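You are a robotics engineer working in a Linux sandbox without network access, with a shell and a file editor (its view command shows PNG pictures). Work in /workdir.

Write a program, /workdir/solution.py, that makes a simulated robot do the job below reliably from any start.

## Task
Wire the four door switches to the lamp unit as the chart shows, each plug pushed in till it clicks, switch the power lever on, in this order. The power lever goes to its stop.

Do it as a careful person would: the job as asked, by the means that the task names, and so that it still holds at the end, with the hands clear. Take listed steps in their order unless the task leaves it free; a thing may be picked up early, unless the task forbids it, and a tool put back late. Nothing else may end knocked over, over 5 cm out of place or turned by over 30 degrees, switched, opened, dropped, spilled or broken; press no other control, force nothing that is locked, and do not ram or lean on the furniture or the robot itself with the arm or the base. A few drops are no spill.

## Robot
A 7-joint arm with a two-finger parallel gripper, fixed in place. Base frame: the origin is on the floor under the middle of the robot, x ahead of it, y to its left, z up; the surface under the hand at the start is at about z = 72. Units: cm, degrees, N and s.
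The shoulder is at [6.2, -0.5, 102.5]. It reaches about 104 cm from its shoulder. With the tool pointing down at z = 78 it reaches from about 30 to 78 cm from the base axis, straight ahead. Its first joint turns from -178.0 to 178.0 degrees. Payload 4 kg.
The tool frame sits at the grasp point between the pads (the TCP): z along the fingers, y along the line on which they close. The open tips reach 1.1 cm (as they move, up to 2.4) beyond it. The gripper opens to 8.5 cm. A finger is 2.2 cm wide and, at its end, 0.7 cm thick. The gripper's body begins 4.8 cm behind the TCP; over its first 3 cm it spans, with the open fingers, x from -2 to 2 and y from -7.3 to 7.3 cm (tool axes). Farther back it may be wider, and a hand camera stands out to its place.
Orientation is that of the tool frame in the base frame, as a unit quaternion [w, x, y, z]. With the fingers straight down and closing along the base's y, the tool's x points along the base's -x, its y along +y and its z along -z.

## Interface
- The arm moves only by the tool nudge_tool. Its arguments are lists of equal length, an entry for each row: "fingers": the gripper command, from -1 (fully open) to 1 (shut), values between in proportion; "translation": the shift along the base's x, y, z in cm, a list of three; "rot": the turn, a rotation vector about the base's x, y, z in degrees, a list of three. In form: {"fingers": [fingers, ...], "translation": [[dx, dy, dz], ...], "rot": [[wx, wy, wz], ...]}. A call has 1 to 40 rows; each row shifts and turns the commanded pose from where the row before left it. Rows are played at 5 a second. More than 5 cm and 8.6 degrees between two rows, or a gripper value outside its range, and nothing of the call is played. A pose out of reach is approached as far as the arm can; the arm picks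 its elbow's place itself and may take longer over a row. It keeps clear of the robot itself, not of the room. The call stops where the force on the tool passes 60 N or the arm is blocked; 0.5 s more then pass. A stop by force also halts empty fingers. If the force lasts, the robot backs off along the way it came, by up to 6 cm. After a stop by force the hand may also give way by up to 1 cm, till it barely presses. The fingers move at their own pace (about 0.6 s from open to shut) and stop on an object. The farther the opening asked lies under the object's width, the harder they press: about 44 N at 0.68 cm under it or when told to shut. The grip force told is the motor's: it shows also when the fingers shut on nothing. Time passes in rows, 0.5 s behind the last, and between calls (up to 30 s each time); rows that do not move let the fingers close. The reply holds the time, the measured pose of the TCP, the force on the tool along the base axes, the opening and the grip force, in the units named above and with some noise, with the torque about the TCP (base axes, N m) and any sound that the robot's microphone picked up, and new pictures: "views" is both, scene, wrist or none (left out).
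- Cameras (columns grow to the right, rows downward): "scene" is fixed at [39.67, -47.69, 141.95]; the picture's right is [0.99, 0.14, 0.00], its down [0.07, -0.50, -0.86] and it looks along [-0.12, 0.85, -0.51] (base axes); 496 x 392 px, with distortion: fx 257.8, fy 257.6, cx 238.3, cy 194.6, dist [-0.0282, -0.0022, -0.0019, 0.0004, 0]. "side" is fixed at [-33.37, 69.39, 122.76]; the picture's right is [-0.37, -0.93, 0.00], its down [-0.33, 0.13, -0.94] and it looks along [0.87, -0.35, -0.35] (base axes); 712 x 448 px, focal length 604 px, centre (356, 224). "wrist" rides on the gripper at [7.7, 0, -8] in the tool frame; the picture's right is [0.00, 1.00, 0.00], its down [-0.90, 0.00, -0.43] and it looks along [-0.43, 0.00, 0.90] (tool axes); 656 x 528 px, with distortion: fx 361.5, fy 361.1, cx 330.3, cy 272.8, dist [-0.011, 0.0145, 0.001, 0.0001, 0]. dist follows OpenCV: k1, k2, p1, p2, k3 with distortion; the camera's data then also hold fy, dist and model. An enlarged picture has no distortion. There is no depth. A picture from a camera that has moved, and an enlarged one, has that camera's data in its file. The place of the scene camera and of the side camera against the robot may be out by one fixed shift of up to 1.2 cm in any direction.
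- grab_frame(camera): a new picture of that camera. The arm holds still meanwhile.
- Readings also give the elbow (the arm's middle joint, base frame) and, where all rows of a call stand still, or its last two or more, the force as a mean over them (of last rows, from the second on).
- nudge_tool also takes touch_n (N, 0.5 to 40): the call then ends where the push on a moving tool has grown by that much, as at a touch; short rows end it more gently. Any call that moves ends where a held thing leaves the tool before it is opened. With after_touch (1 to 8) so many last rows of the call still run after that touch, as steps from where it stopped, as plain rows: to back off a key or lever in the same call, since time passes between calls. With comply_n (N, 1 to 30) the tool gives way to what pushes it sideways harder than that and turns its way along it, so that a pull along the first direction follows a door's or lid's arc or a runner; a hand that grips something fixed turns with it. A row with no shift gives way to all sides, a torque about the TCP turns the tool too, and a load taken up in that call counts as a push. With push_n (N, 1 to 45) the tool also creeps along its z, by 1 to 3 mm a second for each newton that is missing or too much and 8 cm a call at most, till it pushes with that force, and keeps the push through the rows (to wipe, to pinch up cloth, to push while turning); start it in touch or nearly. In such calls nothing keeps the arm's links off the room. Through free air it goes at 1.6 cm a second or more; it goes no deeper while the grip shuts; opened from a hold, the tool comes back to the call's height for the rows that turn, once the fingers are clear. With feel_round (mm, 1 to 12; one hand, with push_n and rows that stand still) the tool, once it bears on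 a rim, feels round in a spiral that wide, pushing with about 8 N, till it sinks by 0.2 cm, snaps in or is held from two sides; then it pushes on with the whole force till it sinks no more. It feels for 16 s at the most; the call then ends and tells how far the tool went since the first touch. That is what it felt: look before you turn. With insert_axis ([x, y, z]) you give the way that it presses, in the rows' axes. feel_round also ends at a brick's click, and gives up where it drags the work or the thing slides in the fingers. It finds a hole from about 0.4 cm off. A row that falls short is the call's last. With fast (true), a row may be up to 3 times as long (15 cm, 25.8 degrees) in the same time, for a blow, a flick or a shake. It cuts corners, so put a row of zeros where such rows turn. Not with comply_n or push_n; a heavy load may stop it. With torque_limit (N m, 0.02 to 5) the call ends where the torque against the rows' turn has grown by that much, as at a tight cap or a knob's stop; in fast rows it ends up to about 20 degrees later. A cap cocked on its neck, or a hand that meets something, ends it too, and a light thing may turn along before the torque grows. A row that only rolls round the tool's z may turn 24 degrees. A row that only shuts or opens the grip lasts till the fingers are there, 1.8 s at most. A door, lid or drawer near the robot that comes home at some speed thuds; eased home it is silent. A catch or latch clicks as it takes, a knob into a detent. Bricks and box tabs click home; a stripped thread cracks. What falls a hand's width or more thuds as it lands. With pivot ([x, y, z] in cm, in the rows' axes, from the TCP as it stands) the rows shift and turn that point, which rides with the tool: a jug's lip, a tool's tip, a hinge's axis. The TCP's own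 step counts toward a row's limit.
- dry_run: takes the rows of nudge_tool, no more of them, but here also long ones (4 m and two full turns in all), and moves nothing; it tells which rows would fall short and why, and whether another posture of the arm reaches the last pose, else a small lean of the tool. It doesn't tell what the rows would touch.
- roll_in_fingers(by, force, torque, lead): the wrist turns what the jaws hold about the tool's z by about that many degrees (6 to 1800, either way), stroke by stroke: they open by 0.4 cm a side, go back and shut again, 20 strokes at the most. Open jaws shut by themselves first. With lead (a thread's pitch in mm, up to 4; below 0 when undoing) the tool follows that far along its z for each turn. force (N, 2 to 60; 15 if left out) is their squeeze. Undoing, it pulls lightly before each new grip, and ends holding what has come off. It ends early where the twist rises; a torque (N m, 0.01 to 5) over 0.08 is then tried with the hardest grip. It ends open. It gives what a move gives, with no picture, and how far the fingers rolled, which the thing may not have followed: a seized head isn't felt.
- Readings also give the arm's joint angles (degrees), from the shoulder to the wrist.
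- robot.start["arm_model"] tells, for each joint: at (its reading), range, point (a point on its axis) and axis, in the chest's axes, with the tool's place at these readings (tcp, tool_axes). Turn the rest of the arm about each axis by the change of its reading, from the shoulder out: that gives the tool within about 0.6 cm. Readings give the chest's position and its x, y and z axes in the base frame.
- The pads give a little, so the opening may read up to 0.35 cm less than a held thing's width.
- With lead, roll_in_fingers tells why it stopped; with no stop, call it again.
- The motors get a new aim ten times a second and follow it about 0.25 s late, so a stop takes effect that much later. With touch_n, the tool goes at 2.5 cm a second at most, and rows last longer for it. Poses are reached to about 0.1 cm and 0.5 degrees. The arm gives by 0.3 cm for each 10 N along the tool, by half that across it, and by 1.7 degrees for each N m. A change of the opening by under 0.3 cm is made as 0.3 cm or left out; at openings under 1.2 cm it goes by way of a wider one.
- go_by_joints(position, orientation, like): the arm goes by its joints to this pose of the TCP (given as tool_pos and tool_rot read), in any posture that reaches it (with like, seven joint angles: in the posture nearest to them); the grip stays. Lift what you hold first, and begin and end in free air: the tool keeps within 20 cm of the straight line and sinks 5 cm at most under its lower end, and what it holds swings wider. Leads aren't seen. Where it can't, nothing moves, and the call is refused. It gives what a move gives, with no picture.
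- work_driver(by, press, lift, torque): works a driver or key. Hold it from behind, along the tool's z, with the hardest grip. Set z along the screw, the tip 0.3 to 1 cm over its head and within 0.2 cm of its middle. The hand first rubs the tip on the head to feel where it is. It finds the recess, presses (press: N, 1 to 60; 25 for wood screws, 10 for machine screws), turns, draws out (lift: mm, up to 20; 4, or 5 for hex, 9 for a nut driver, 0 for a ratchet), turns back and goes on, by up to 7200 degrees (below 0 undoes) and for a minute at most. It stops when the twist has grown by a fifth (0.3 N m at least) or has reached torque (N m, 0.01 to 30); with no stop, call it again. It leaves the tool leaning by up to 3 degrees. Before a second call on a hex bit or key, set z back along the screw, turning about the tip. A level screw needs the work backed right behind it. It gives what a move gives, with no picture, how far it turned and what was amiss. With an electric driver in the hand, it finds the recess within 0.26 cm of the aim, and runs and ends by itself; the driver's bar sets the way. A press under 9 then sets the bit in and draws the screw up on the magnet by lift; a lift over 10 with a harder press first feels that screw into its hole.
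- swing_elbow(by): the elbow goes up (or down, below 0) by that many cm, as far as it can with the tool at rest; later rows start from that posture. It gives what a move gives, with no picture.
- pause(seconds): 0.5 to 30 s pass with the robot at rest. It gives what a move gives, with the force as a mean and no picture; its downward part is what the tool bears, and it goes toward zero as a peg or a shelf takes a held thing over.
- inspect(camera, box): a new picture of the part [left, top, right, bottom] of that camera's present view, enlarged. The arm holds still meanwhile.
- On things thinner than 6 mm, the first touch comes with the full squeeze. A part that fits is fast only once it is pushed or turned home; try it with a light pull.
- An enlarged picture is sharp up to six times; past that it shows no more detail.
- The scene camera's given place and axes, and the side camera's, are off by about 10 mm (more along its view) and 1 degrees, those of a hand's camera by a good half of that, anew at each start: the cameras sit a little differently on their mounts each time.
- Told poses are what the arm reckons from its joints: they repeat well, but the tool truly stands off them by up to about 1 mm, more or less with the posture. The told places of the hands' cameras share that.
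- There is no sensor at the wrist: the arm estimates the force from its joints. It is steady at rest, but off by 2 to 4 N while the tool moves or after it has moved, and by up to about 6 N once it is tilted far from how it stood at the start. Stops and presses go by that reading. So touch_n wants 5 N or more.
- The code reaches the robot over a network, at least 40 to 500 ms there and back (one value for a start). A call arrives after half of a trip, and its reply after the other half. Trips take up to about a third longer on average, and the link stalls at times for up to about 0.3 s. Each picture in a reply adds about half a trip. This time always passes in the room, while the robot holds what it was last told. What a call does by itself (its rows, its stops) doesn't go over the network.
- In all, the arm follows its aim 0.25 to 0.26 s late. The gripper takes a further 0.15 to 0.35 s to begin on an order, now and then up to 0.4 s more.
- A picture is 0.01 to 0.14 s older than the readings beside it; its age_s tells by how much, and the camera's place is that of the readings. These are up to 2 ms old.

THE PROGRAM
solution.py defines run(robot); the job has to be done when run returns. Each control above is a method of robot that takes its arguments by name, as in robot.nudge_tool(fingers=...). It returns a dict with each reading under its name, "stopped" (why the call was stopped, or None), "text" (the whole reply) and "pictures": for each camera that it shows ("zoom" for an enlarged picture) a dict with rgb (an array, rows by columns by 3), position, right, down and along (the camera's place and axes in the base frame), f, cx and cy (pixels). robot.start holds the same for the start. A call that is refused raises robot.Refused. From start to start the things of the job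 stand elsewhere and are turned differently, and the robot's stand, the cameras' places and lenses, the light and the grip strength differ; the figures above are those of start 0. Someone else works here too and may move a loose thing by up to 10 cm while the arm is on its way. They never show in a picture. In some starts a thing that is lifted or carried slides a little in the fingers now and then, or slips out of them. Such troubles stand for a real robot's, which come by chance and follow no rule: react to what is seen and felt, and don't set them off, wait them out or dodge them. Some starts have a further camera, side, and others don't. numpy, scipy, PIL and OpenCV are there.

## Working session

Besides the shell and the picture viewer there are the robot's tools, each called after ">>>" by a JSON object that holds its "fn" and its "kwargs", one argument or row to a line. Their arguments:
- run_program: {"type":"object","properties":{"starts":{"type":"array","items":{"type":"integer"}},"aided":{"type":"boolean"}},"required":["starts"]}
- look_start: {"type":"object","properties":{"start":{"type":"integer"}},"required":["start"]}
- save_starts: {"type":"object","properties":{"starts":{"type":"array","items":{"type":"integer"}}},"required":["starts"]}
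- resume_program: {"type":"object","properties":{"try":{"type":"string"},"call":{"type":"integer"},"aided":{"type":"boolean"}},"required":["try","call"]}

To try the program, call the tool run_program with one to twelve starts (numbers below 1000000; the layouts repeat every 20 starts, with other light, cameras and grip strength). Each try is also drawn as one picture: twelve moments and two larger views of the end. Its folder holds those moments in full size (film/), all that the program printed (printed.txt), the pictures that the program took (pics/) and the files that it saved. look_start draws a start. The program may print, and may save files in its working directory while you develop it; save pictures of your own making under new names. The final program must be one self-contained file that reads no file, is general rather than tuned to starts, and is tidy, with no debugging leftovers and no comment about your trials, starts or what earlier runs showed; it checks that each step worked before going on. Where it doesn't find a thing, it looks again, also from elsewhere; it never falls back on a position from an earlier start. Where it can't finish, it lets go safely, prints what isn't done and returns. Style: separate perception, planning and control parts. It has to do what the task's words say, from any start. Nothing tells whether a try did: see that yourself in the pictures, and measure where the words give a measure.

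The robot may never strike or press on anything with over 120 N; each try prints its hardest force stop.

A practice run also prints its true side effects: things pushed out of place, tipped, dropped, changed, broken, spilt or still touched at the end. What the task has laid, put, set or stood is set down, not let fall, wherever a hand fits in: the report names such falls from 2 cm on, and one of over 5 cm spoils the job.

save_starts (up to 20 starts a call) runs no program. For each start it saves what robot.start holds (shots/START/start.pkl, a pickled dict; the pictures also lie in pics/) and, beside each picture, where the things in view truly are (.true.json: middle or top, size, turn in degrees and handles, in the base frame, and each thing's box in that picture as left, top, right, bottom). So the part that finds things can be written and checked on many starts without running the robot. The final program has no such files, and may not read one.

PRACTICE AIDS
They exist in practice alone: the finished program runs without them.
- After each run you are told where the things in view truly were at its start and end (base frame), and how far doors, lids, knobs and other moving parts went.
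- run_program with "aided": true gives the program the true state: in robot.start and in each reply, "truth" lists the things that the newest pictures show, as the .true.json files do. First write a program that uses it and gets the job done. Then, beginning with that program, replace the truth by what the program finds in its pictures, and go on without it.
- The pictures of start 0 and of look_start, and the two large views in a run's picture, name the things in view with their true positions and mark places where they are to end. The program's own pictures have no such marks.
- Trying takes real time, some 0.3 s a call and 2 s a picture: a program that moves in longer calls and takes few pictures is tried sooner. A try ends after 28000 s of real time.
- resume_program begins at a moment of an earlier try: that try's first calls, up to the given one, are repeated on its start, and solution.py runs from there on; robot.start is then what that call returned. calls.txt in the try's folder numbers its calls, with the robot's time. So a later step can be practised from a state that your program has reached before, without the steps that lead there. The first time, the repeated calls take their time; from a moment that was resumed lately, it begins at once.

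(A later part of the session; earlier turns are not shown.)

```bash
cd /workdir; cat src/p4_plan.py
```

```text
# ======================================================================================
# Planning
# ======================================================================================

TRAVEL_Z = 15.0         # the TCP's height at which the empty hand clears all on the bench
CARRY_Z = 3.5           # a carried plug's height
HURDLE_Z = 8.0          # its height over the cords that hang from the sockets
LANE_Y = -10.0          # where plugs are carried along the fronts of the boxes
PAD_SETBACK = 0.45      # the pads' middle lies this far behind the middle of a plug's body
PINCH_OPENING = 1.7
WRIST_REACH = (25.6, 70.5)
YAW_LIMIT = 168.0


class Joints:
    """A model of the arm's joints, which the robot always moves as little as it can."""
    ELBOW, LOWEST_ELBOW = 3, 100.0

    def __init__(self, start):
        model, chest, origin = start["arm_model"], np.array(start["chest axes"]), np.array(start["chest position"])
        self.zero, self.limits = np.array(model["at"]), np.array(model["range"])
        self.points, self.tcp = model["point"] @ chest + origin, model["tcp"] @ chest + origin
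        self.axes, self.tool_axes = model["axis"] @ chest, (model["tool_axes"] @ chest).T

    def place(self, postures):
        """For each posture: the TCP, the tool's axes, and the joints' points and axes."""
        turn, shift = np.tile(np.eye(3), (len(postures), 1, 1)), np.zeros((len(postures), 3))
        points, axes = [], []
        for point, axis, angles in zip(self.points, self.axes, np.radians(postures - self.zero).T):
            points.append(turn @ point + shift)
            axes.append(turn @ axis)
            turn = turn @ Rot.from_rotvec(np.outer(angles, axis)).as_matrix()
            shift = points[-1] - turn @ point
        return turn @ self.tcp + shift, turn @ self.tool_axes, np.stack(points, 1), np.stack(axes, 1)

    def approach(self, postures, pos, rot, steps):
        """The postures moved towards a pose of the base frame, and the room left to their limits in degrees."""
        for _ in range(steps):
            tcp, tool, points, axes = self.place(postures)
            miss = np.c_[(pos - tcp) / 30, (rot * Rot.from_matrix(tool).inv()).as_rotvec()]
            effect = np.concatenate([np.cross(axes, tcp[:, None] - points) / 30, axes], -1)
            change = (effect @ np.linalg.solve(effect.transpose(0, 2, 1) @ effect + 1e-4 * np.eye(6), miss[..., None]))
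            postures = postures + np.degrees(change[..., 0] / np.maximum(1, 2 * norm(change[..., 0]))[:, None])
        room = np.minimum(postures - self.limits[:, 0], self.limits[:, 1] - postures)
        lost = (norm(miss) > 0.03) | (room[:, self.ELBOW] < 0.5)
        room[:, self.ELBOW] = 2 * (points[:, self.ELBOW, 2] - self.LOWEST_ELBOW)
        return postures, np.where(lost, -np.inf, room.min(1))

    def leeway(self, postures, frame, way):
        """For each posture, the least room to the limits while the tool follows the way."""
        least = np.inf
        for pose in way:
            postures, room = self.approach(postures, frame.outer(pose.pos), frame.rot * pose.rot, 3)
            least = np.minimum(least, room)
        return least

    def postures(self, frame, pose):
        """A spread of postures that put the tool at the pose."""
        seeds = np.random.default_rng(0).uniform(*self.limits.T, (400, 7))
        target = frame.outer(pose.pos), frame.rot * pose.rot
        postures, room = self.approach(wrap(self.approach(seeds, *target, 30)[0]), *target, 1)
        return postures[room > 5]


def way_through(start, path, step, turn):
    """Poses from the start through the path, at most that many cm and degrees apart."""
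    way = [start]
    for goal in path:
        angles = np.array([[pose.yaw, pose.pitch, pose.roll] for pose in (way[-1], goal)])
        count = int(max(norm(goal.pos - way[-1].pos) / step, norm(angles[1] - angles[0]) / turn)) + 1
        way += [Pose(pos, *angle) for pos, angle in
                zip(np.linspace(way[-1].pos, goal.pos, count + 1)[1:], np.linspace(*angles, count + 1)[1:])]
    return way


def overhead(start, goal):
    """The path up, over and down from one pose to another."""
    return [pose.at_height(max(pose.pos[2], TRAVEL_Z)) for pose in (start, goal)] + [goal]


def reach_margin(station, pose):
    """By how many cm the wrist is neither too near the shoulder nor too far from it."""
    distance = norm(station.frame.outer(pose.outer(vec(0, 0, -TOOL_LENGTH))) - SHOULDER)
    return min(distance - WRIST_REACH[0], WRIST_REACH[1] - distance)


def looking_at(station, target, distance, yaw=0.0, pitch=0.0):
    """The pose from which the hand camera looks at the target, leaning more if the arm is too short."""
    for lean in np.arange(pitch, 46.0, 5.0):
        pose = Pose(np.zeros(3), yaw, lean)
        pose = replace(pose, pos=target - pose.outer(CAMERA_PLACE + distance * CAMERA_AXIS))
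        if reach_margin(station, pose) > 1.0:
            break
    return pose


def calibration_poses(station):
    """Frontal views of each box first, then slanted ones, then one of both boxes."""
    fronts = [box.origin + SOCKET_Z * UP for box in sorted(station.boxes.values(), key=lambda b: b.origin[0])]
    poses = [looking_at(station, front, 23, 0, 10) for front in fronts]
    poses += [looking_at(station, fronts[side], 23, yaw, pitch)
              for side, yaw, pitch in ((1, -40, 30), (1, 40, 0), (0, 40, 30), (0, -40, 0))]
    return poses + [looking_at(station, np.mean(fronts, 0), 31, 0, 10)]


def overview_targets(station):
    left, right = station.row_span()
    return [vec(left + 3, -8), vec(right - 4, -8), vec(left - 5, 11), vec(right + 4, 11),
            vec((left + right) / 2, -8), vec((left + right) / 2, 15)]


def wiring_order(wiring, scene, station):
    """Leads in front of the boxes come first, so that later ones lie on top; then the shorter run."""
    def rank(colour):
        behind = any(plug.pos[1] > 0 for plug in scene.plugs[colour][:2])
        return behind, norm(np.subtract(*[station.socket(*place) for place in wiring[colour].items()]))

    return sorted(wiring, key=rank)


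def choose_plug(plugs, places, station, crowded):
    """Which plug goes next, and to which (box, index).

    The plug on the sockets' side leads, so that the other one is not twisted off its flat side.
    It goes to the far socket and draws the other after it, but only along a free lane.
    """
    def travel(plug, place):
        return abs(station.socket(*place)[0] - plug.pos[0])

    plug = plugs[0]
    if len(plugs) == len(places) == 2:
        rightwards = ahead(np.mean([plug.yaw for plug in plugs]) - 90)
        pairs = zip(sorted(plugs, key=lambda plug: plug.pos @ rightwards),
                    sorted(places, key=lambda place: station.socket(*place)[0]))
        plug, _ = max(pairs, key=lambda pair: travel(*pair))
    nearest, *_, farthest = sorted(2 * places, key=lambda place: travel(plug, place))
    return plug, nearest if crowded or (plug.pos[1] > -4 and not station.in_front(plug.pos)) else farthest


def hand_points(opening):
    """Points on the surface of the fingers, the gripper's body, the wrist and the camera (tool frame)."""
    outline = finger_outline(opening)
    levels = np.arange(outline[0, 3], outline[-1, 3], -0.4)
    half, outer = (np.interp(-levels, -outline[:, 3], outline[:, column]) for column in (0, 2))
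    points = [np.stack([x * half, y * outer, levels], -1) for x, y in product((-1, 0, 1), (-1, -0.5, 0, 0.5, 1))]
    circle = ahead(np.arange(0, 360, 30))
    points += [circle * (3.9 if z > -13 else 4.9) + z * UP for z in np.arange(-7.8, -36, -2.0)]
    points += [corners((x, -2, -10.5), (x + 2, 2, -5.8)) for x in (3.7, 5.7, 7.7)]
    return np.concatenate(points + [corners((-6.5, -2, -13), (-4, 2, -8))])


def box_distance(points, low, high):
    """Signed distance from points to a box with these corners, in as many dimensions as the points have."""
    size = points.shape[-1]
    beyond = np.maximum(low[:size] - points, points - high[:size])
    return norm(np.maximum(beyond, 0)) + np.minimum(beyond.max(-1), 0)


def plug_distance(points, middle, yaw):
    """Distance on the table from points to the axis of a lying plug."""
    offset, axis = (points - middle)[..., :2], ahead(yaw)[..., :2]
    return norm(offset - np.clip((offset * axis).sum(-1), -BODY[1] / 2, BODY[1] / 2 + 0.6)[..., None] * axis)


class Room:
    """What the hand must keep clear of while it handles one lead: boxes, clutter and the other leads."""
    LOW_CLUTTER = 4.6       # height taken for clutter near the boxes; farther back it is taken as tall
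    TALL_FROM_Y = 18.0

    def __init__(self, station, scene, filled, colour):
        self.station, self.scene, self.colour = station, scene, colour
        self.boxes = station.solids()
        sockets = [station.socket(*place) for place in filled]
        self.solids = self.boxes + [(at - vec(0.8, 4.5, SOCKET_Z), at + vec(0.8, 0, 0.7)) for at in sockets]
        self.wired = [at[0] for at in sockets]
        self.wired_by_others = [at[0] for at, owner in zip(sockets, filled.values()) if owner != colour]
        tall = scene.sheet.points[..., 1] > self.TALL_FROM_Y
        self.low, self.tall = (scene.sheet.distances(scene.clutter * part > 0.5) for part in (~tall, tall))

    @cached_property
    def foreign(self):
        """Distances to the other leads."""
        sheet = self.scene.sheet
        seen = mosaic(self.scene.views, sheet, lambda v: v.sample(other_leads(v, self.colour), sheet.points + 0.3 * UP))
        return sheet.distances(seen > 0.3)

    @staticmethod
    def from_cords(points, sockets_x):
        """Distance on the table from the strip in which the cords of these sockets hang."""
        if not sockets_x:
            return np.full(points.shape[:-1], 99.0)
        return box_distance(points[..., :2], vec(min(sockets_x), -14), vec(max(sockets_x), 0))

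    def clearance(self, pose, opening):
        points = pose.outer(hand_points(opening))
        low, tall = (self.scene.sheet.read(distances, points, 99.0) for distances in (self.low, self.tall))
        gaps = [box_distance(points, *solid) for solid in self.solids]
        gaps += [np.maximum(low, points[:, 2] - self.LOW_CLUTTER), np.maximum(tall, points[:, 2] - 28)]
        return np.min(gaps)

    def allows(self, pose, opening, margin=0.35):
        return (abs(pose.yaw) <= YAW_LIMIT and reach_margin(self.station, pose) > 0
                and reach_margin(self.station, pose.at_height(TRAVEL_Z)) > -1
                and self.clearance(pose, opening) > margin)

    def trouble(self, middles, yaws, neighbours):
        """Roughly by how many cm plugs lying like this would miss being easy to pick up."""
        def around(half, back, front):
            return np.stack([middles + (x * ahead(yaws - 90) + y * ahead(yaws))[..., :2]
                             for x, y in product((-half, 0, half), (back, front))])

        def worst(gaps, wanted):
            return np.maximum(wanted - gaps.min(0), 0)

        hand, fingers, read = around(4.6, -2.5, 1.5), around(2.0, -1.3, 0.8), self.scene.sheet.read
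        radius = norm(middles - 4 * ahead(yaws)[..., :2] - self.station.frame.inner(SHOULDER)[:2])
        return (np.maximum(radius - 65, 0) + np.maximum(27 - radius, 0)
                + np.maximum(np.abs(wrap(yaws)) - 115, 0) / 15
                + 3 * np.maximum(self.station.edge + 4 - middles[..., 1], 0)
                + worst(np.min([box_distance(hand, *solid) for solid in self.solids], 0), 1.8)
                + worst(read(np.minimum(self.low, self.tall - 3), fingers), 2.5)
                + worst(read(self.foreign, fingers, 99.0), 1.2)
                + 0.25 * worst(self.from_cords(fingers, self.wired_by_others), 3.0)
                + sum(1.5 * worst(plug_distance(fingers, *neighbour), 2.2) for neighbour in neighbours))


@dataclass(frozen=True)
class Grasp:
    pose: Pose
    opening: float


def fingers_on(point, yaw, pitch, tip_height):
    """The pose whose axis runs through the point, with the fingertips' lowest edge at that height."""
    lean = np.radians(pitch)
    height = tip_height + fingertip_reach(1.6) * np.cos(lean) + abs(np.sin(lean))
    return Pose(point * FLAT - ahead(yaw) * np.tan(lean) * (height - point[2]) + height * UP, yaw, pitch)


def grasp_of(plug, pitch, opening, tip_height=0.15):
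    return Grasp(fingers_on(plug.along(-PAD_SETBACK), plug.yaw, pitch, tip_height), opening)


def fingers_clear(pose, opening, plugs):
    """Whether the fingertips come down beside all of these plugs."""
    tips = pose.outer([(x, side * (opening / 2 + y), fingertip_reach(opening) - 0.5)
                       for x, y, side in product((-1.1, 0, 1.1), (0, 0.8), (-1, 1))])
    return all(plug_distance(tips, plug.pos, plug.yaw).min() > BODY[0] / 2 + 0.1 for plug in plugs)


def plan_grasp(room, plug, place):
    """A grasp from which the plug can go straight into that socket, or None."""
    for pitch, opening in product((10, 15, 5, 20, 25, 0), (3.0, 2.3)):
        grasp = grasp_of(plug, pitch, opening)
        ready = before_socket(room.station, place, Hold.of(grasp.pose, plug), 1.0)
        if (room.allows(grasp.pose, opening) and reach_margin(room.station, ready) > 0
                and fingers_clear(grasp.pose, opening, room.scene.others(plug))):
            return grasp
    return None


def plan_pinch(room, point, yaw):
    """A pose for pinching the cord that runs through the point along that yaw, or None."""
    plugs = [plug for plugs in room.scene.plugs.values() for plug in plugs]
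    headings = sorted((wrap(yaw), wrap(yaw + 180)), key=abs)
    for (pitch, skew), heading in product(((0, 0), (8, 0), (-8, 0), (15, 0), (8, 20), (8, -20), (22, 0),
                                           (15, 25), (15, -25)), headings):
        lowest = point * FLAT + CORD_RADIUS * UP + np.clip(pitch / 25, -0.8, 0.8) * ahead(heading + skew)
        pose = fingers_on(lowest, heading + skew, pitch, 0.0)
        if room.allows(pose, PINCH_OPENING, 0.5) and fingers_clear(pose, PINCH_OPENING, plugs):
            return pose
    return None


def trailed(chain, pulls, solids):
    """Where a chain of points ends up when its first point is pulled straight by each of these shifts."""
    lengths = norm(np.diff(chain, axis=0))
    points = np.repeat(chain[:, None], len(pulls), 1)
    for share in np.linspace(0, 1, 17)[1:]:
        points[0] = chain[0] + share * pulls
        for index, length in enumerate(lengths, 1):
            link = points[index] - points[index - 1]
            moved = points[index - 1] + link * np.minimum(1, length / (norm(link) + 1e-9))[:, None]
            for low, high in solids:
                exits = np.c_[low[:2] - 0.5 - moved, high[:2] + 0.5 - moved]
                inside = np.flatnonzero((exits[:, :2] < 0).all(1) & (exits[:, 2:] > 0).all(1))
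                way = np.abs(exits[inside]).argmin(1)
                moved[inside, way % 2] += exits[inside, way]
            points[index] = moved
    return points


def dragged_plug(plug, cord, pulls, solids):
    """Middles and yaws of a plug after its cord, given from the plug outwards, is pulled at the far end."""
    chain = np.concatenate([cord[:0:-3], [plug.along(-BOOT_END), plug.along(1.2)]])[:, :2]
    hitch, tail = trailed(chain, pulls, solids)[-2:]
    yaws = yaw_of(tail - hitch)
    return hitch + BOOT_END * ahead(yaws)[:, :2], yaws


@dataclass(frozen=True)
class Drag:
    point: np.ndarray       # on the cord
    yaw: float              # of the cord there
    pull: np.ndarray

    def path(self, pinch):
        lifted = pinch.moved(1.8 * UP)
        return [lifted, lifted.moved(self.pull), pinch.moved(self.pull + 0.6 * UP)]


def plan_drag(room, plug, cord, partner, anchor, tried):
    """The pull on the cord that best frees the plug. The cord's other end is a lying plug or a socket."""
    ways = np.array([length * ahead(yaw) for length in (4, 6, 9, 12, 16, 21) for yaw in range(0, 360, 20)])
    footprints = room.boxes[::2]
    standing = [(other.pos[:2], other.yaw) for other in room.scene.others(plug) if other is not partner]
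    options = []
    for index in range(4, min(len(cord) - 2, 56), 3):
        point, yaw = cord[index], yaw_of(cord[index + 2] - cord[index - 2])
        pose = plan_pinch(room, point, yaw)
        if pose is None:
            continue
        crowding = max(2.2 - room.scene.sheet.read(room.foreign, point[None], 99.0)[0], 0)
        run = norm(np.diff(cord[:index + 1], axis=0)).sum()
        middles, yaws = dragged_plug(plug, cord[:index + 1], ways[:, :2], footprints)
        cost = 0.04 * norm(ways) + 0.06 * run + 1.5 * sum(norm(point - earlier) < 2.5 for earlier in tried)
        cost += 4 * crowding + 0.03 * norm(middles - vec(np.mean(room.station.row_span()), LANE_Y)[:2])
        beside = []
        if partner is not None:
            beside = [dragged_plug(partner, cord[index:][::-1], ways[:, :2], footprints)]
            cost += 0.25 * room.trouble(*beside[0], [])
        if anchor is not None:
            cost += 99 * (norm((point + ways - anchor) * FLAT) > CORD_LENGTH - run)
        cost += room.trouble(middles, yaws, standing + beside) + 99 * (point[1] + ways[:, 1] < room.station.edge + 2)
        options += [(value, pose, Drag(point, yaw, way)) for value, way in zip(cost, ways) if value < 60]
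    for _, pose, drag in sorted(options, key=lambda option: option[0])[:400]:
        lifted, *rest = drag.path(pose)
        if all(room.allows(step, 0.5, 0.5) for step in way_through(lifted, rest, 2.5, 90)[::-1]):
            return drag
    return None


@dataclass(frozen=True)
class Hold:
    """How a plug sits in the hand: its middle in the tool frame, and the tool's pitch at which it is level."""
    offset: np.ndarray
    pitch: float

    @classmethod
    def of(cls, pose, plug):
        return cls(pose.inner(plug.pos) * vec(1, 0, 1), pose.pitch - plug.pitch)

    def plug_at(self, pose):
        return Plug(pose.outer(self.offset), pose.yaw, pose.pitch - self.pitch, pose.roll)

    def pose_for(self, middle, yaw, tilt=0.0):
        pose = Pose(np.zeros(3), yaw, self.pitch + tilt)
        return replace(pose, pos=middle - pose.outer(self.offset))


def before_socket(station, place, hold, gap):
    """The pose that puts the held plug's nose this far in front of a socket."""
    yaw = station.boxes[place[0]].yaw
    return hold.pose_for(station.socket(*place) - (NOSE_TIP + gap) * ahead(yaw), yaw)


def way_round(station, start, goal, towing):
    """Points on the table that lead round the boxes to a goal in front; widely, if a second plug is in tow."""
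    left, right = station.row_span()
    x, y = start[:2]
    stops = [(x, y)]
    if y > -4 and not station.in_front(start):
        end, outward = (left, -1) if x < (left + right) / 2 else (right, 1)
        if left - 2 < x < right + 2 and y > BOX_SIZE[1]:
            stops.append((end + 5 * outward, BOX_SIZE[1] + 4))
        stops.append((end + 8 * outward, station.edge + 4.5) if towing else (end + 5.5 * outward, -7.0))
    x, y = stops[-1]
    if abs(goal[0] - x) > 8 and y > LANE_Y:
        stops.append((x + 4 * np.sign(goal[0] - x), LANE_Y))
    stops = np.array([vec(*stop) for stop in stops] + [goal * FLAT])
    return stops[np.r_[True, norm(np.diff(stops, axis=0)) > 1.0]]


def carrying(room, hold, point, yaws):
    """The pose that holds the plug over a point, at the first of the yaws in reach: low, but over what is wired."""
    height = CARRY_Z + (HURDLE_Z - CARRY_Z) * ramp(room.from_cords(point, room.wired), 9.0, 4.0)
    poses = (hold.pose_for(point + z * UP, yaw, tilt)
             for z, yaw, tilt in product(np.arange(height, 14.0, 1.5), yaws, (0, -6, 6, -12, 12, -20, -28)))
    return next((pose for pose in poses if reach_margin(room.station, pose) > 0
                 and room.clearance(pose, BODY[0]) > 1.4), hold.pose_for(point + height * UP, yaws[-1]))


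def carry_route(room, hold, plug, goal, goal_yaw):
    """Poses that carry a plug nose first where it can, so that its cord trails flat behind it."""
    stops = way_round(room.station, plug.pos, goal, len(room.wired) == len(room.wired_by_others))
    route = [carrying(room, hold, stops[0], [plug.yaw])]
    for start, end in zip(stops, stops[1:]):
        heading, length = yaw_of(end - start), norm(end - start)
        if abs(heading) > 140:
            heading = abs(heading) * np.sign(start[0] - goal[0])
        wanted = np.clip(goal_yaw, heading - 65, heading + 65) if length > 4 else route[-1].yaw
        for point in np.linspace(start, end, int(length / 3) + 3)[1:]:
            last = route[-1].yaw
            route.append(carrying(room, hold, point, np.linspace(np.clip(wanted, last - 75, last + 75), last, 4)))
    return route + [carrying(room, hold, stops[-1], [goal_yaw])]


def route_to_socket(room, hold, plug, place):
    """The route along the lane to a socket, and the path from its end to just before the socket."""
    station = room.station
    ready = before_socket(station, place, hold, 1.0)
    route = carry_route(room, hold, plug, vec(station.socket(*place)[0], LANE_Y + 1.5), ready.yaw)
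    over = ready.at_height(max(route[-1].pos[2], ready.pos[2] + 2))
    return route, [route[-1].at_height(over.pos[2]), over, ready]


def spot_to_lay(room, plug, anchor):
    """A free place and a yaw for laying a held plug down with its cord drawn out straight."""
    left, right = room.station.row_span()
    spots = np.array([vec(x, y) for x in np.arange(left - 9, right + 8, 2.0) for y in (-7, -9, -11, -13)])
    origin = plug.pos if anchor is None else anchor
    yaws = np.clip(yaw_of(spots - origin), -75, 75)
    stretch = norm((spots - origin) * FLAT)
    cost = 0.2 * np.abs(stretch - (CORD_LENGTH - 5)) + 99 * (stretch > CORD_LENGTH - 4)
    cost += room.trouble(spots[:, :2], yaws, [(other.pos[:2], other.yaw) for other in room.scene.others(plug)])
    return spots[cost.argmin()], yaws[cost.argmin()]
```

```bash
cd /workdir; cat src/p5_arm.py
```

```text
# ======================================================================================
# Control: the arm
# ======================================================================================

OPEN, SHUT = 8.5, 0.0


class Arm:
    """Moves the tool through poses of the bench frame and takes its pictures."""

    def __init__(self, robot):
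        self.robot, self.station = robot, None
        self.reading = robot.start
        self.opening = OPEN
        self.last_shot = self.shot()
        self.joints = Joints(robot.start)
        self.popped = False             # whether a plug was heard to come out of its socket

    @property
    def tool_rot(self):
        return Rot.from_quat(np.roll(self.reading["tool_rot"], -1))

    @property
    def pose(self):
        frame = self.station.frame
        yaw, roll, pitch = (frame.rot.inv() * self.tool_rot * FINGERS_DOWN.inv()).as_euler("ZYX", degrees=True)
        return Pose(frame.inner(self.reading["tool_pos"]), yaw, pitch, roll)

    @property
    def width(self):
        return self.reading["grip_width"]

    @property
    def force(self):
        return self.station.frame.rot.inv().apply(self.reading.get("mean force", self.reading["ft_force"]))

    @property
    def stopped(self):
        return bool(self.reading["stopped"])

    def heard(self, sound):
        return any(sound in line for line in self.reading["text"].splitlines() if line.startswith("heard"))

    def is_at(self, pose, within=0.5):
        return norm(self.pose.pos - pose.pos) < within and (pose.rot * self.pose.rot.inv()).magnitude() < 0.05

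    def shot(self, picture=None):
        picture = self.reading["pictures"]["wrist"] if picture is None else picture
        return Shot(picture, np.array(self.reading["tool_pos"], float), self.tool_rot, self.width)

    def rows(self, path, step):
        """Rows of (shift, turn) in the base frame that lead from the present pose through the path."""
        way, to_base = way_through(self.pose, path, step, 7.2), self.station.frame.rot
        return [(to_base.apply(b.pos - a.pos), to_base.apply((b.rot * a.rot.inv()).as_rotvec(degrees=True)))
                for a, b in zip(way, way[1:])]

    def play(self, rows, **options):
        for first in range(0, len(rows), 40):
            shifts, turns = np.transpose(rows[first:first + 40], (1, 0, 2)).tolist()
            self.reading = self.robot.nudge_tool(fingers=[1 - 2 * self.opening / OPEN] * len(shifts),
                                                 translation=shifts, rot=turns, **options)
            self.popped |= self.heard("pop")
            if self.stopped or "out of reach" in self.reading["text"]:
                break

    def move(self, *path, step=4.0, **options):
        self.play(self.rows(path, step), **options)

    def shift(self, by, step, **options):
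        """Shift the commanded pose, whatever load the tool is under."""
        count = int(norm(by) / step) + 1
        self.play([(self.station.frame.rot.apply(by) / count, np.zeros(3))] * count, **options)

    def push(self, way, length, force):
        """Push along a way until the force has grown by that much, and ease off; tells whether it clicked."""
        start = self.pose.pos
        self.shift(length * way, 0.15, touch_n=force)
        clicked = self.heard("snap")
        unspent = length - (self.pose.pos - start) @ way
        if not self.stopped and unspent > 0.6:
            self.shift((0.4 - unspent) * way, 0.3)
        return clicked

    def rest(self, rows=1, **options):
        self.play([(np.zeros(3), np.zeros(3))] * rows, **options)

    def settle(self, pose):
        """Close in on a pose. The corrections are damped, as the joints overshoot on tiny steps."""
        self.move(pose, step=1.0)
        for _ in range(2):
            if not self.is_at(pose, 0.06):
                self.play([(0.6 * shift, 0.6 * turn) for shift, turn in self.rows([pose], 1.0)])

    def grip(self, opening):
        self.opening = opening
        self.rest(3)

    def look(self):
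        self.rest(views="wrist")
        self.last_shot = self.shot()
        return View(self.last_shot, self.station)

    def look_closely(self, point_in_tool, zoom):
        """An enlarged view around a point that rides with the tool."""
        shot = self.last_shot
        view = View(shot, self.station)
        pixel = view.project(self.station.frame.inner(shot.tool_pos + shot.tool_rot.apply(point_in_tool)))
        half = view.size / zoom / 2
        pixel = np.clip(pixel, half, view.size - half)
        reply = self.robot.inspect(camera="wrist", box=[int(edge) for edge in (*(pixel - half), *(pixel + half))])
        return View(self.shot(reply["pictures"]["zoom"]), self.station)

    def prepare(self, path):
        """Change the arm's posture if its joints could not follow the path; tells whether they can now."""
        def leeway(postures, start):
            return self.joints.leeway(postures, frame, way_through(start, overhead(start, path[0]) + path, 5.0, 15.0))

        frame, angles = self.station.frame, np.array([self.reading["joint angles"]], float)
        present = leeway(angles, self.pose)[0]
        if present > 10:
            return True
        home = Pose(vec(frame.inner(SHOULDER)[0], self.station.edge + 8, 36))
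        postures = self.joints.postures(frame, home)
        room = leeway(postures, home)
        merit = np.minimum(room, 30) - 0.03 * norm(postures - angles)
        better = [postures[index] for index in np.argsort(-merit) if room[index] > max(present + 4, 0)]
        if better:
            self.move(self.pose.at_height(max(self.pose.pos[2], TRAVEL_Z)), step=3.0)
            self.move(home)
        return any(self.take_posture(home, posture) for posture in better[:20]) or present > 0

    def take_posture(self, pose, angles):
        frame = self.station.frame
        try:
            self.reading = self.robot.go_by_joints(
                position=frame.outer(pose.pos).tolist(), like=angles.tolist(),
                orientation=np.roll((frame.rot * pose.rot).as_quat(), 1).tolist())
        except self.robot.Refused:
            return False
        return True

    def travel(self, goal, opening=OPEN, then=()):
        """Take the empty hand up, over and down to a pose, ready for the path to follow; tells whether it is."""
        if not self.prepare([goal, *then]) and then:
            return False
        raised, *rest = overhead(self.pose, goal)
        if not self.is_at(raised):
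            self.move(raised, step=3.0)
        self.opening = opening
        self.move(*rest)
        return self.is_at(goal)
```

```bash
cd /workdir; cat src/p6_job.py
```

```text
# ======================================================================================
# Control: the job
# ======================================================================================

class Job:
    AIMS = ((0, 0), (0, 0.35), (0, -0.35), (0.25, 0), (-0.25, 0), (0, 0.7))     # sideways and up, to find a hole

    def __init__(self, robot):
        self.arm = Arm(robot)
        self.scene = None
        self.wiring = None
        self.filled = {}                # (box, index) -> colour
        self.last_seen = {}             # colour -> where its loose plugs last lay
        self.switched_on = False

    @property
    def station(self):
        return self.arm.station

    def room(self, colour):
        return Room(self.station, self.scene, self.filled, colour)

    def view_from(self, pose):
        self.arm.travel(pose)
        return self.arm.look()

    def open_places(self, colour):
        return [place for place in self.wiring[colour].items() if place not in self.filled]

    # ---- finding out where things are

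    def find_station(self):
        start = self.arm.robot.start
        frame = find_bench([self.arm.last_shot] + [self.arm.shot(picture) for picture in start["pictures"].values()])
        if frame is None:
            raise GiveUp("the bench was not found")
        self.arm.station = Station(frame)
        boxes = {}
        for x, y, z in ((0, 8, 36), (0, 14, 28), (-18, 10, 32), (18, 10, 32), (-32, 6, 36), (32, 6, 36)):
            boxes.update(find_boxes(self.view_from(Pose(vec(x, y, z)))))
            if len(boxes) == 2:
                self.arm.station = centred_on_lamp(Station(frame, boxes))
                return
        raise GiveUp("the lamp unit and the door switches were not found")

    def measure_sockets(self):
        """Calibrate on the sockets; returns the writing over each of them."""
        survey = self.arm.last_shot
        for _ in range(2):
            shots = [self.view_from(pose).shot for pose in calibration_poses(self.station)]
            self.arm.station, misfit = calibrate(self.station, shots + [survey])
            if misfit < 0.08:
                names = sorted(self.station.boxes, key=lambda name: self.station.boxes[name].origin[0])
                return {name: socket_labels(View(shot, self.station), name) for name, shot in zip(names, shots)}
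        raise GiveUp("the sockets could not be measured")

    def read_wiring(self, labels):
        middle = np.mean(self.station.row_span())
        for shift, distance in ((0, 52), (-12, 54), (12, 54), (0, 44), (-24, 54), (24, 54)):
            view = self.view_from(looking_at(self.station, vec(middle + shift, 34, 16), distance, 0, 40))
            self.wiring = read_chart(view, labels)
            if self.wiring:
                return
        raise GiveUp("the chart could not be read")

    def overview(self, target):
        self.scene.add(self.view_from(looking_at(self.station, target, 34, 0, -10)))

    def survey_table(self):
        self.scene = Scene.empty(self.station)
        for target in overview_targets(self.station)[:4]:
            self.overview(target)
        self.note_plugs()

    def note_plugs(self):
        self.last_seen.update({colour: np.mean([plug.pos for plug in plugs[:2]], 0)
                               for colour, plugs in self.scene.plugs.items() if plugs})

    def loose_plugs(self, colour):
        """The plugs of that colour on the table, leaving out what is really a plug in its socket."""
        def in_socket(plug):
            sockets = [self.station.socket(*place) for place, owner in self.filled.items() if owner == colour]
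            return any(norm(np.cross(socket - 1.3 * vec(0, 1) - view.pos, plug.pos - view.pos))
                       < 1.5 * norm(plug.pos - view.pos) for socket in sockets for view in self.scene.views)

        plugs = [plug for plug in self.scene.plugs[colour] if not in_socket(plug)]
        return plugs[:len(self.open_places(colour))]

    def search(self, colour):
        """Look afresh for the lead's loose plugs, from one place after another until all are seen."""
        self.scene = self.scene.renewed()
        near = self.last_seen.get(colour, np.zeros(3))
        for target in sorted(overview_targets(self.station), key=lambda target: norm(target - near)):
            self.overview(target)
            plugs = self.loose_plugs(colour)
            if len(plugs) == len(self.open_places(colour)) and plugs[-1].match > 0.5:
                break
        self.note_plugs()
        return plugs

    # ---- handling a lead

    def lower_onto(self, pose):
        """Bring the fingertips down to a pose, gently for the last part; tells how far above it they stopped."""
        self.arm.move(pose.moved(6 * UP), step=3.0)
        self.arm.move(pose.moved(1.6 * UP), step=1.0, touch_n=12)
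        if not self.arm.stopped:
            self.arm.move(pose, step=0.25, touch_n=7)
        return self.arm.pose.pos[2] - pose.pos[2]

    def let_go(self, opening):
        self.arm.grip(opening)
        self.arm.move(self.arm.pose.at_height(TRAVEL_Z), step=2.0)

    def pick(self, room, plug, place, grasp):
        """Grip a lying plug after a close look. Returns the hold, or None if it is not in the hand."""
        arm = self.arm
        route, approach = route_to_socket(room, Hold.of(grasp.pose, plug), plug, place)
        if not arm.travel(grasp.pose.at_height(TRAVEL_Z), grasp.opening, [grasp.pose, *route, *approach]):
            return None
        view = arm.look()
        seen = refine_plug(view, room.colour, plug)
        if seen.match < 0.6 or norm(seen.pos - plug.pos) > 1.2:
            return None
        grasp = grasp_of(seen, grasp.pose.pitch, grasp.opening)
        if between_fingers(view, room.colour, grasp.pose, grasp.opening):
            grasp = grasp_of(seen, grasp.pose.pitch, grasp.opening, tip_height=0.5)
        if room.clearance(grasp.pose, grasp.opening) < 0.1:
            return None
        if self.lower_onto(grasp.pose) < 0.5:
            if arm.stopped:
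                arm.shift(0.15 * UP, 0.2)
            arm.grip(SHUT)
            if BODY[2] - 0.15 < arm.width < BODY[0] + 0.25:
                return Hold.of(arm.pose, seen)
        self.let_go(grasp.opening)
        return None

    @property
    def held_square(self):
        return abs(self.arm.width - BODY[0]) < 0.055

    def carry(self, route):
        """Tells whether the held plug came all the way. Where its cord snags, the hand gives way."""
        arm = self.arm
        arm.move(*route, step=2.0, touch_n=14)
        if arm.stopped:
            nearest = np.argmin([norm(pose.pos - arm.pose.pos) for pose in route])
            arm.move(route[max(nearest - 1, 0)], step=1.0, touch_n=14)
        return arm.is_at(route[-1])

    def checked_hold(self, colour, hold):
        """The hold with a slide of the plug taken into account, or None if it no longer serves."""
        if not self.held_square:
            return None
        pose = self.arm.pose
        plug = hold.plug_at(pose)
        sag = nose_sag(self.arm.look_closely(hold.offset, 2.6), colour, plug)
        if sag is None or abs(sag) > 0.8:
            return None
        return hold if abs(sag) < 0.2 else Hold.of(pose, replace(plug, pos=plug.pos - sag * plug.axes[:, 2]))

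    def anchor(self, colour):
        """Where the lead's cord leaves the plug that is already in, or None."""
        return next((self.station.socket(*place) - (BOOT_END + BODY[1] / 2) * ahead(0)
                     for place, owner in self.filled.items() if owner == colour), None)

    def put_down(self, colour, hold):
        arm = self.arm
        plug = hold.plug_at(arm.pose)
        if arm.width > 1.0:
            low = hold.pose_for(plug.pos * FLAT + BODY[2] / 2 * UP, plug.yaw, min(plug.pitch, 0) / 2)
            arm.move(low.moved(1.5 * UP), step=1.0, touch_n=12)
            arm.move(low, step=0.3, touch_n=7)
        self.let_go(3.0)
        self.last_seen[colour] = plug.pos

    def lay_out(self, room, hold):
        """Draw the cord out straight and lay the plug down, whereupon the cord's twist turns it flat."""
        if self.arm.width > 1.0:
            plug = hold.plug_at(self.arm.pose)
            self.carry(carry_route(room, hold, plug, *spot_to_lay(room, plug, self.anchor(room.colour))))
        self.put_down(room.colour, hold)

    def find_hole(self, place, hold):
        """Feel for the socket with the held plug; tells whether its nose is in."""
        arm, yaw = self.arm, self.station.boxes[place[0]].yaw
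        for sideways, up in self.AIMS:
            arm.settle(before_socket(self.station, place, hold, 0.5).moved(sideways * ahead(yaw - 90) + up * UP))
            arm.shift(2.2 * ahead(yaw), 0.12, touch_n=11)
            if not self.held_square:
                break
            if (hold.plug_at(arm.pose).along(NOSE_TIP) - self.station.socket(*place)) @ ahead(yaw) > 0.33:
                return True
            arm.shift(-0.7 * ahead(yaw), 0.3)
        return False

    def nose_is_held(self, yaw):
        """Whether a socket keeps the held plug from moving sideways."""
        arm, start = self.arm, self.arm.pose
        arm.shift(0.7 * ahead(yaw - 90), 0.1, touch_n=6)
        held = arm.stopped
        arm.move(start, step=0.3)
        return held

    def press_from_behind(self, place):
        """Push on the back of a plug that is part way in, the fingers astride its boot; tells whether it clicked."""
        arm, socket, yaw = self.arm, self.station.socket(*place), self.station.boxes[place[0]].yaw
        behind = fingers_on(socket - (NOSE_TIP + BODY[1] / 2 + 1.1) * ahead(yaw), yaw, 5, SOCKET_Z - 0.9)
        if not arm.travel(behind.at_height(TRAVEL_Z), 2.6, [behind]):
            return False
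        self.lower_onto(behind)
        arm.grip(1.0)
        arm.shift(1.5 * ahead(yaw), 0.15, touch_n=8)
        clicked = arm.heard("snap") or arm.push(ahead(yaw), 4.5, 38)
        arm.shift(-0.4 * ahead(yaw), 0.2)
        self.let_go(2.6)
        return clicked

    def plug_in(self, room, plug, place, grasp):
        """Pick a plug up and push it home; tells whether it clicked in."""
        arm, yaw = self.arm, self.station.boxes[place[0]].yaw
        hold = self.pick(room, plug, place, grasp)
        if hold is None:
            return False
        route, approach = route_to_socket(room, hold, hold.plug_at(arm.pose), place)
        checked = self.held_square and self.carry(route) and self.checked_hold(room.colour, hold)
        if checked:
            arm.move(*approach, step=1.0, touch_n=14)
            if self.find_hole(place, checked):
                clicked = arm.heard("snap") or arm.push(ahead(yaw), 4.0, 36)
                if clicked or self.nose_is_held(yaw):
                    self.let_go(2.8)
                    self.filled[place] = room.colour
                    return clicked or self.press_from_behind(place)
            arm.shift(-2.5 * ahead(yaw), 0.3)
            arm.move(arm.pose.at_height(approach[0].pos[2]), route[-1], step=1.0)
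        self.lay_out(room, hold)
        return False

    def drag(self, room, drag):
        """Pinch the cord, pull it along just over the table and let it go."""
        arm, pose = self.arm, plan_pinch(room, drag.point, drag.yaw)
        if not arm.travel(pose.at_height(TRAVEL_Z), PINCH_OPENING, [pose, *drag.path(pose)]):
            return
        view = arm.look()
        found = locate_cord(view, room.colour, drag.point, drag.yaw)
        pose = found and plan_pinch(room, *found)
        if not pose or between_fingers(view, room.colour, pose, PINCH_OPENING):
            return
        arm.move(pose.at_height(TRAVEL_Z))
        if self.lower_onto(pose.moved(-0.2 * UP)) < 0.7:
            arm.shift(0.12 * UP, 0.2)
            arm.grip(SHUT)
            if 0.08 < arm.width < 0.6:
                arm.move(*drag.path(arm.pose), step=1.2)
        self.let_go(PINCH_OPENING)

    def free(self, colour, plug, plugs, tried):
        """Pull on the cord so that the plug comes to lie where it can be picked up."""
        partner = next((other for other in plugs if other is not plug), None)
        self.overview(plug.along(-8) * FLAT)
        room = self.room(colour)
        cord = trace_cord(self.scene.cord(colour), self.scene.sheet, plug.along(-BOOT_END), plug.yaw + 180)
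        drag = plan_drag(room, plug, cord, partner, self.anchor(colour), tried)
        if drag is not None:
            tried.append(drag.point)
            self.drag(room, drag)
            self.last_seen[colour] = plug.pos + drag.pull / 2

    def wire(self, colour):
        tried, failed_at = [], None
        for _ in range(10):
            if self.arm.popped:
                self.check_sockets()
            places = self.open_places(colour)
            if not places:
                return
            plugs = self.search(colour)
            if not plugs:
                return
            room = self.room(colour)
            plug, place = choose_plug(plugs, places, self.station, len(room.wired_by_others) > 2)
            grasp = plan_grasp(room, plug, place)
            if grasp is None or (failed_at is not None and norm(plug.pos - failed_at) < 1.0):
                self.free(colour, plug, plugs, tried)
                failed_at = None
            elif self.plug_in(room, plug, place, grasp):
                slack = self.last_seen[colour] - self.station.socket(*place)
                self.last_seen[colour] = self.station.socket(*place) + slack * min(1.0, CORD_LENGTH / norm(slack))
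            elif place in self.filled:
                self.check_sockets()
            else:
                failed_at = plug.pos

    def check_sockets(self):
        """Look at every plug that should be in, press home those that stand out and strike off those that are gone."""
        self.arm.popped = False
        for name, box in self.station.boxes.items():
            doubtful = [place for place in self.filled if place[0] == name]
            for turn, pitch in ((0, -10), (30, 0), (-30, 0)):
                if not doubtful:
                    break
                view = self.view_from(looking_at(self.station, box.outer(vec(0, -2, SOCKET_Z)), 24, box.yaw + turn, pitch))
                for place in list(doubtful):
                    depth, showing = seated_depth(view, self.filled[place], self.station.socket(*place), box.yaw)
                    if showing > 0.45 and (depth < 0.3 or (depth < 1.1 and self.press_from_behind(place))):
                        doubtful.remove(place)
            for place in doubtful:
                self.last_seen[self.filled.pop(place)] = self.station.socket(*place)

    # ---- the lever

    def switch_on(self):
        arm = self.arm
        start = Pose(LEVER_PIVOT + vec(-3.4, 0, 4.0))
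        for _ in range(3):
            arm.travel(start.at_height(TRAVEL_Z), SHUT, [start, start.moved(vec(3.3, 0))])
            arm.move(start, step=0.5, touch_n=7)
            arm.shift(vec(3.3, 0), 0.1, touch_n=9)
            arm.shift(vec(-1.0, 0), 0.3)
            lean = lever_lean(self.view_from(looking_at(self.station, LEVER_PIVOT + 2.3 * UP, 22, 0, -15)))
            if lean is not None and lean > 0.5:
                self.switched_on = True
                return

    def unwired(self):
        return [colour for colour in COLOURS if self.wiring is None or self.open_places(colour)]

    def run(self):
        self.find_station()
        self.read_wiring(self.measure_sockets())
        self.survey_table()
        order = wiring_order(self.wiring, self.scene, self.station)
        for _ in range(3):
            for colour in order:
                self.wire(colour)
            self.check_sockets()
            if not self.unwired():
                self.switch_on()
                return


def run(robot):
    job = Job(robot)
    try:
        job.run()
    except GiveUp as reason:
        print("Stopped:", reason)
    for colour in job.unwired():
        print(f"Not done: the {colour} lead is not plugged in at both ends.")
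    if not job.switched_on:
        print("Not done: the power is not switched on.")
```

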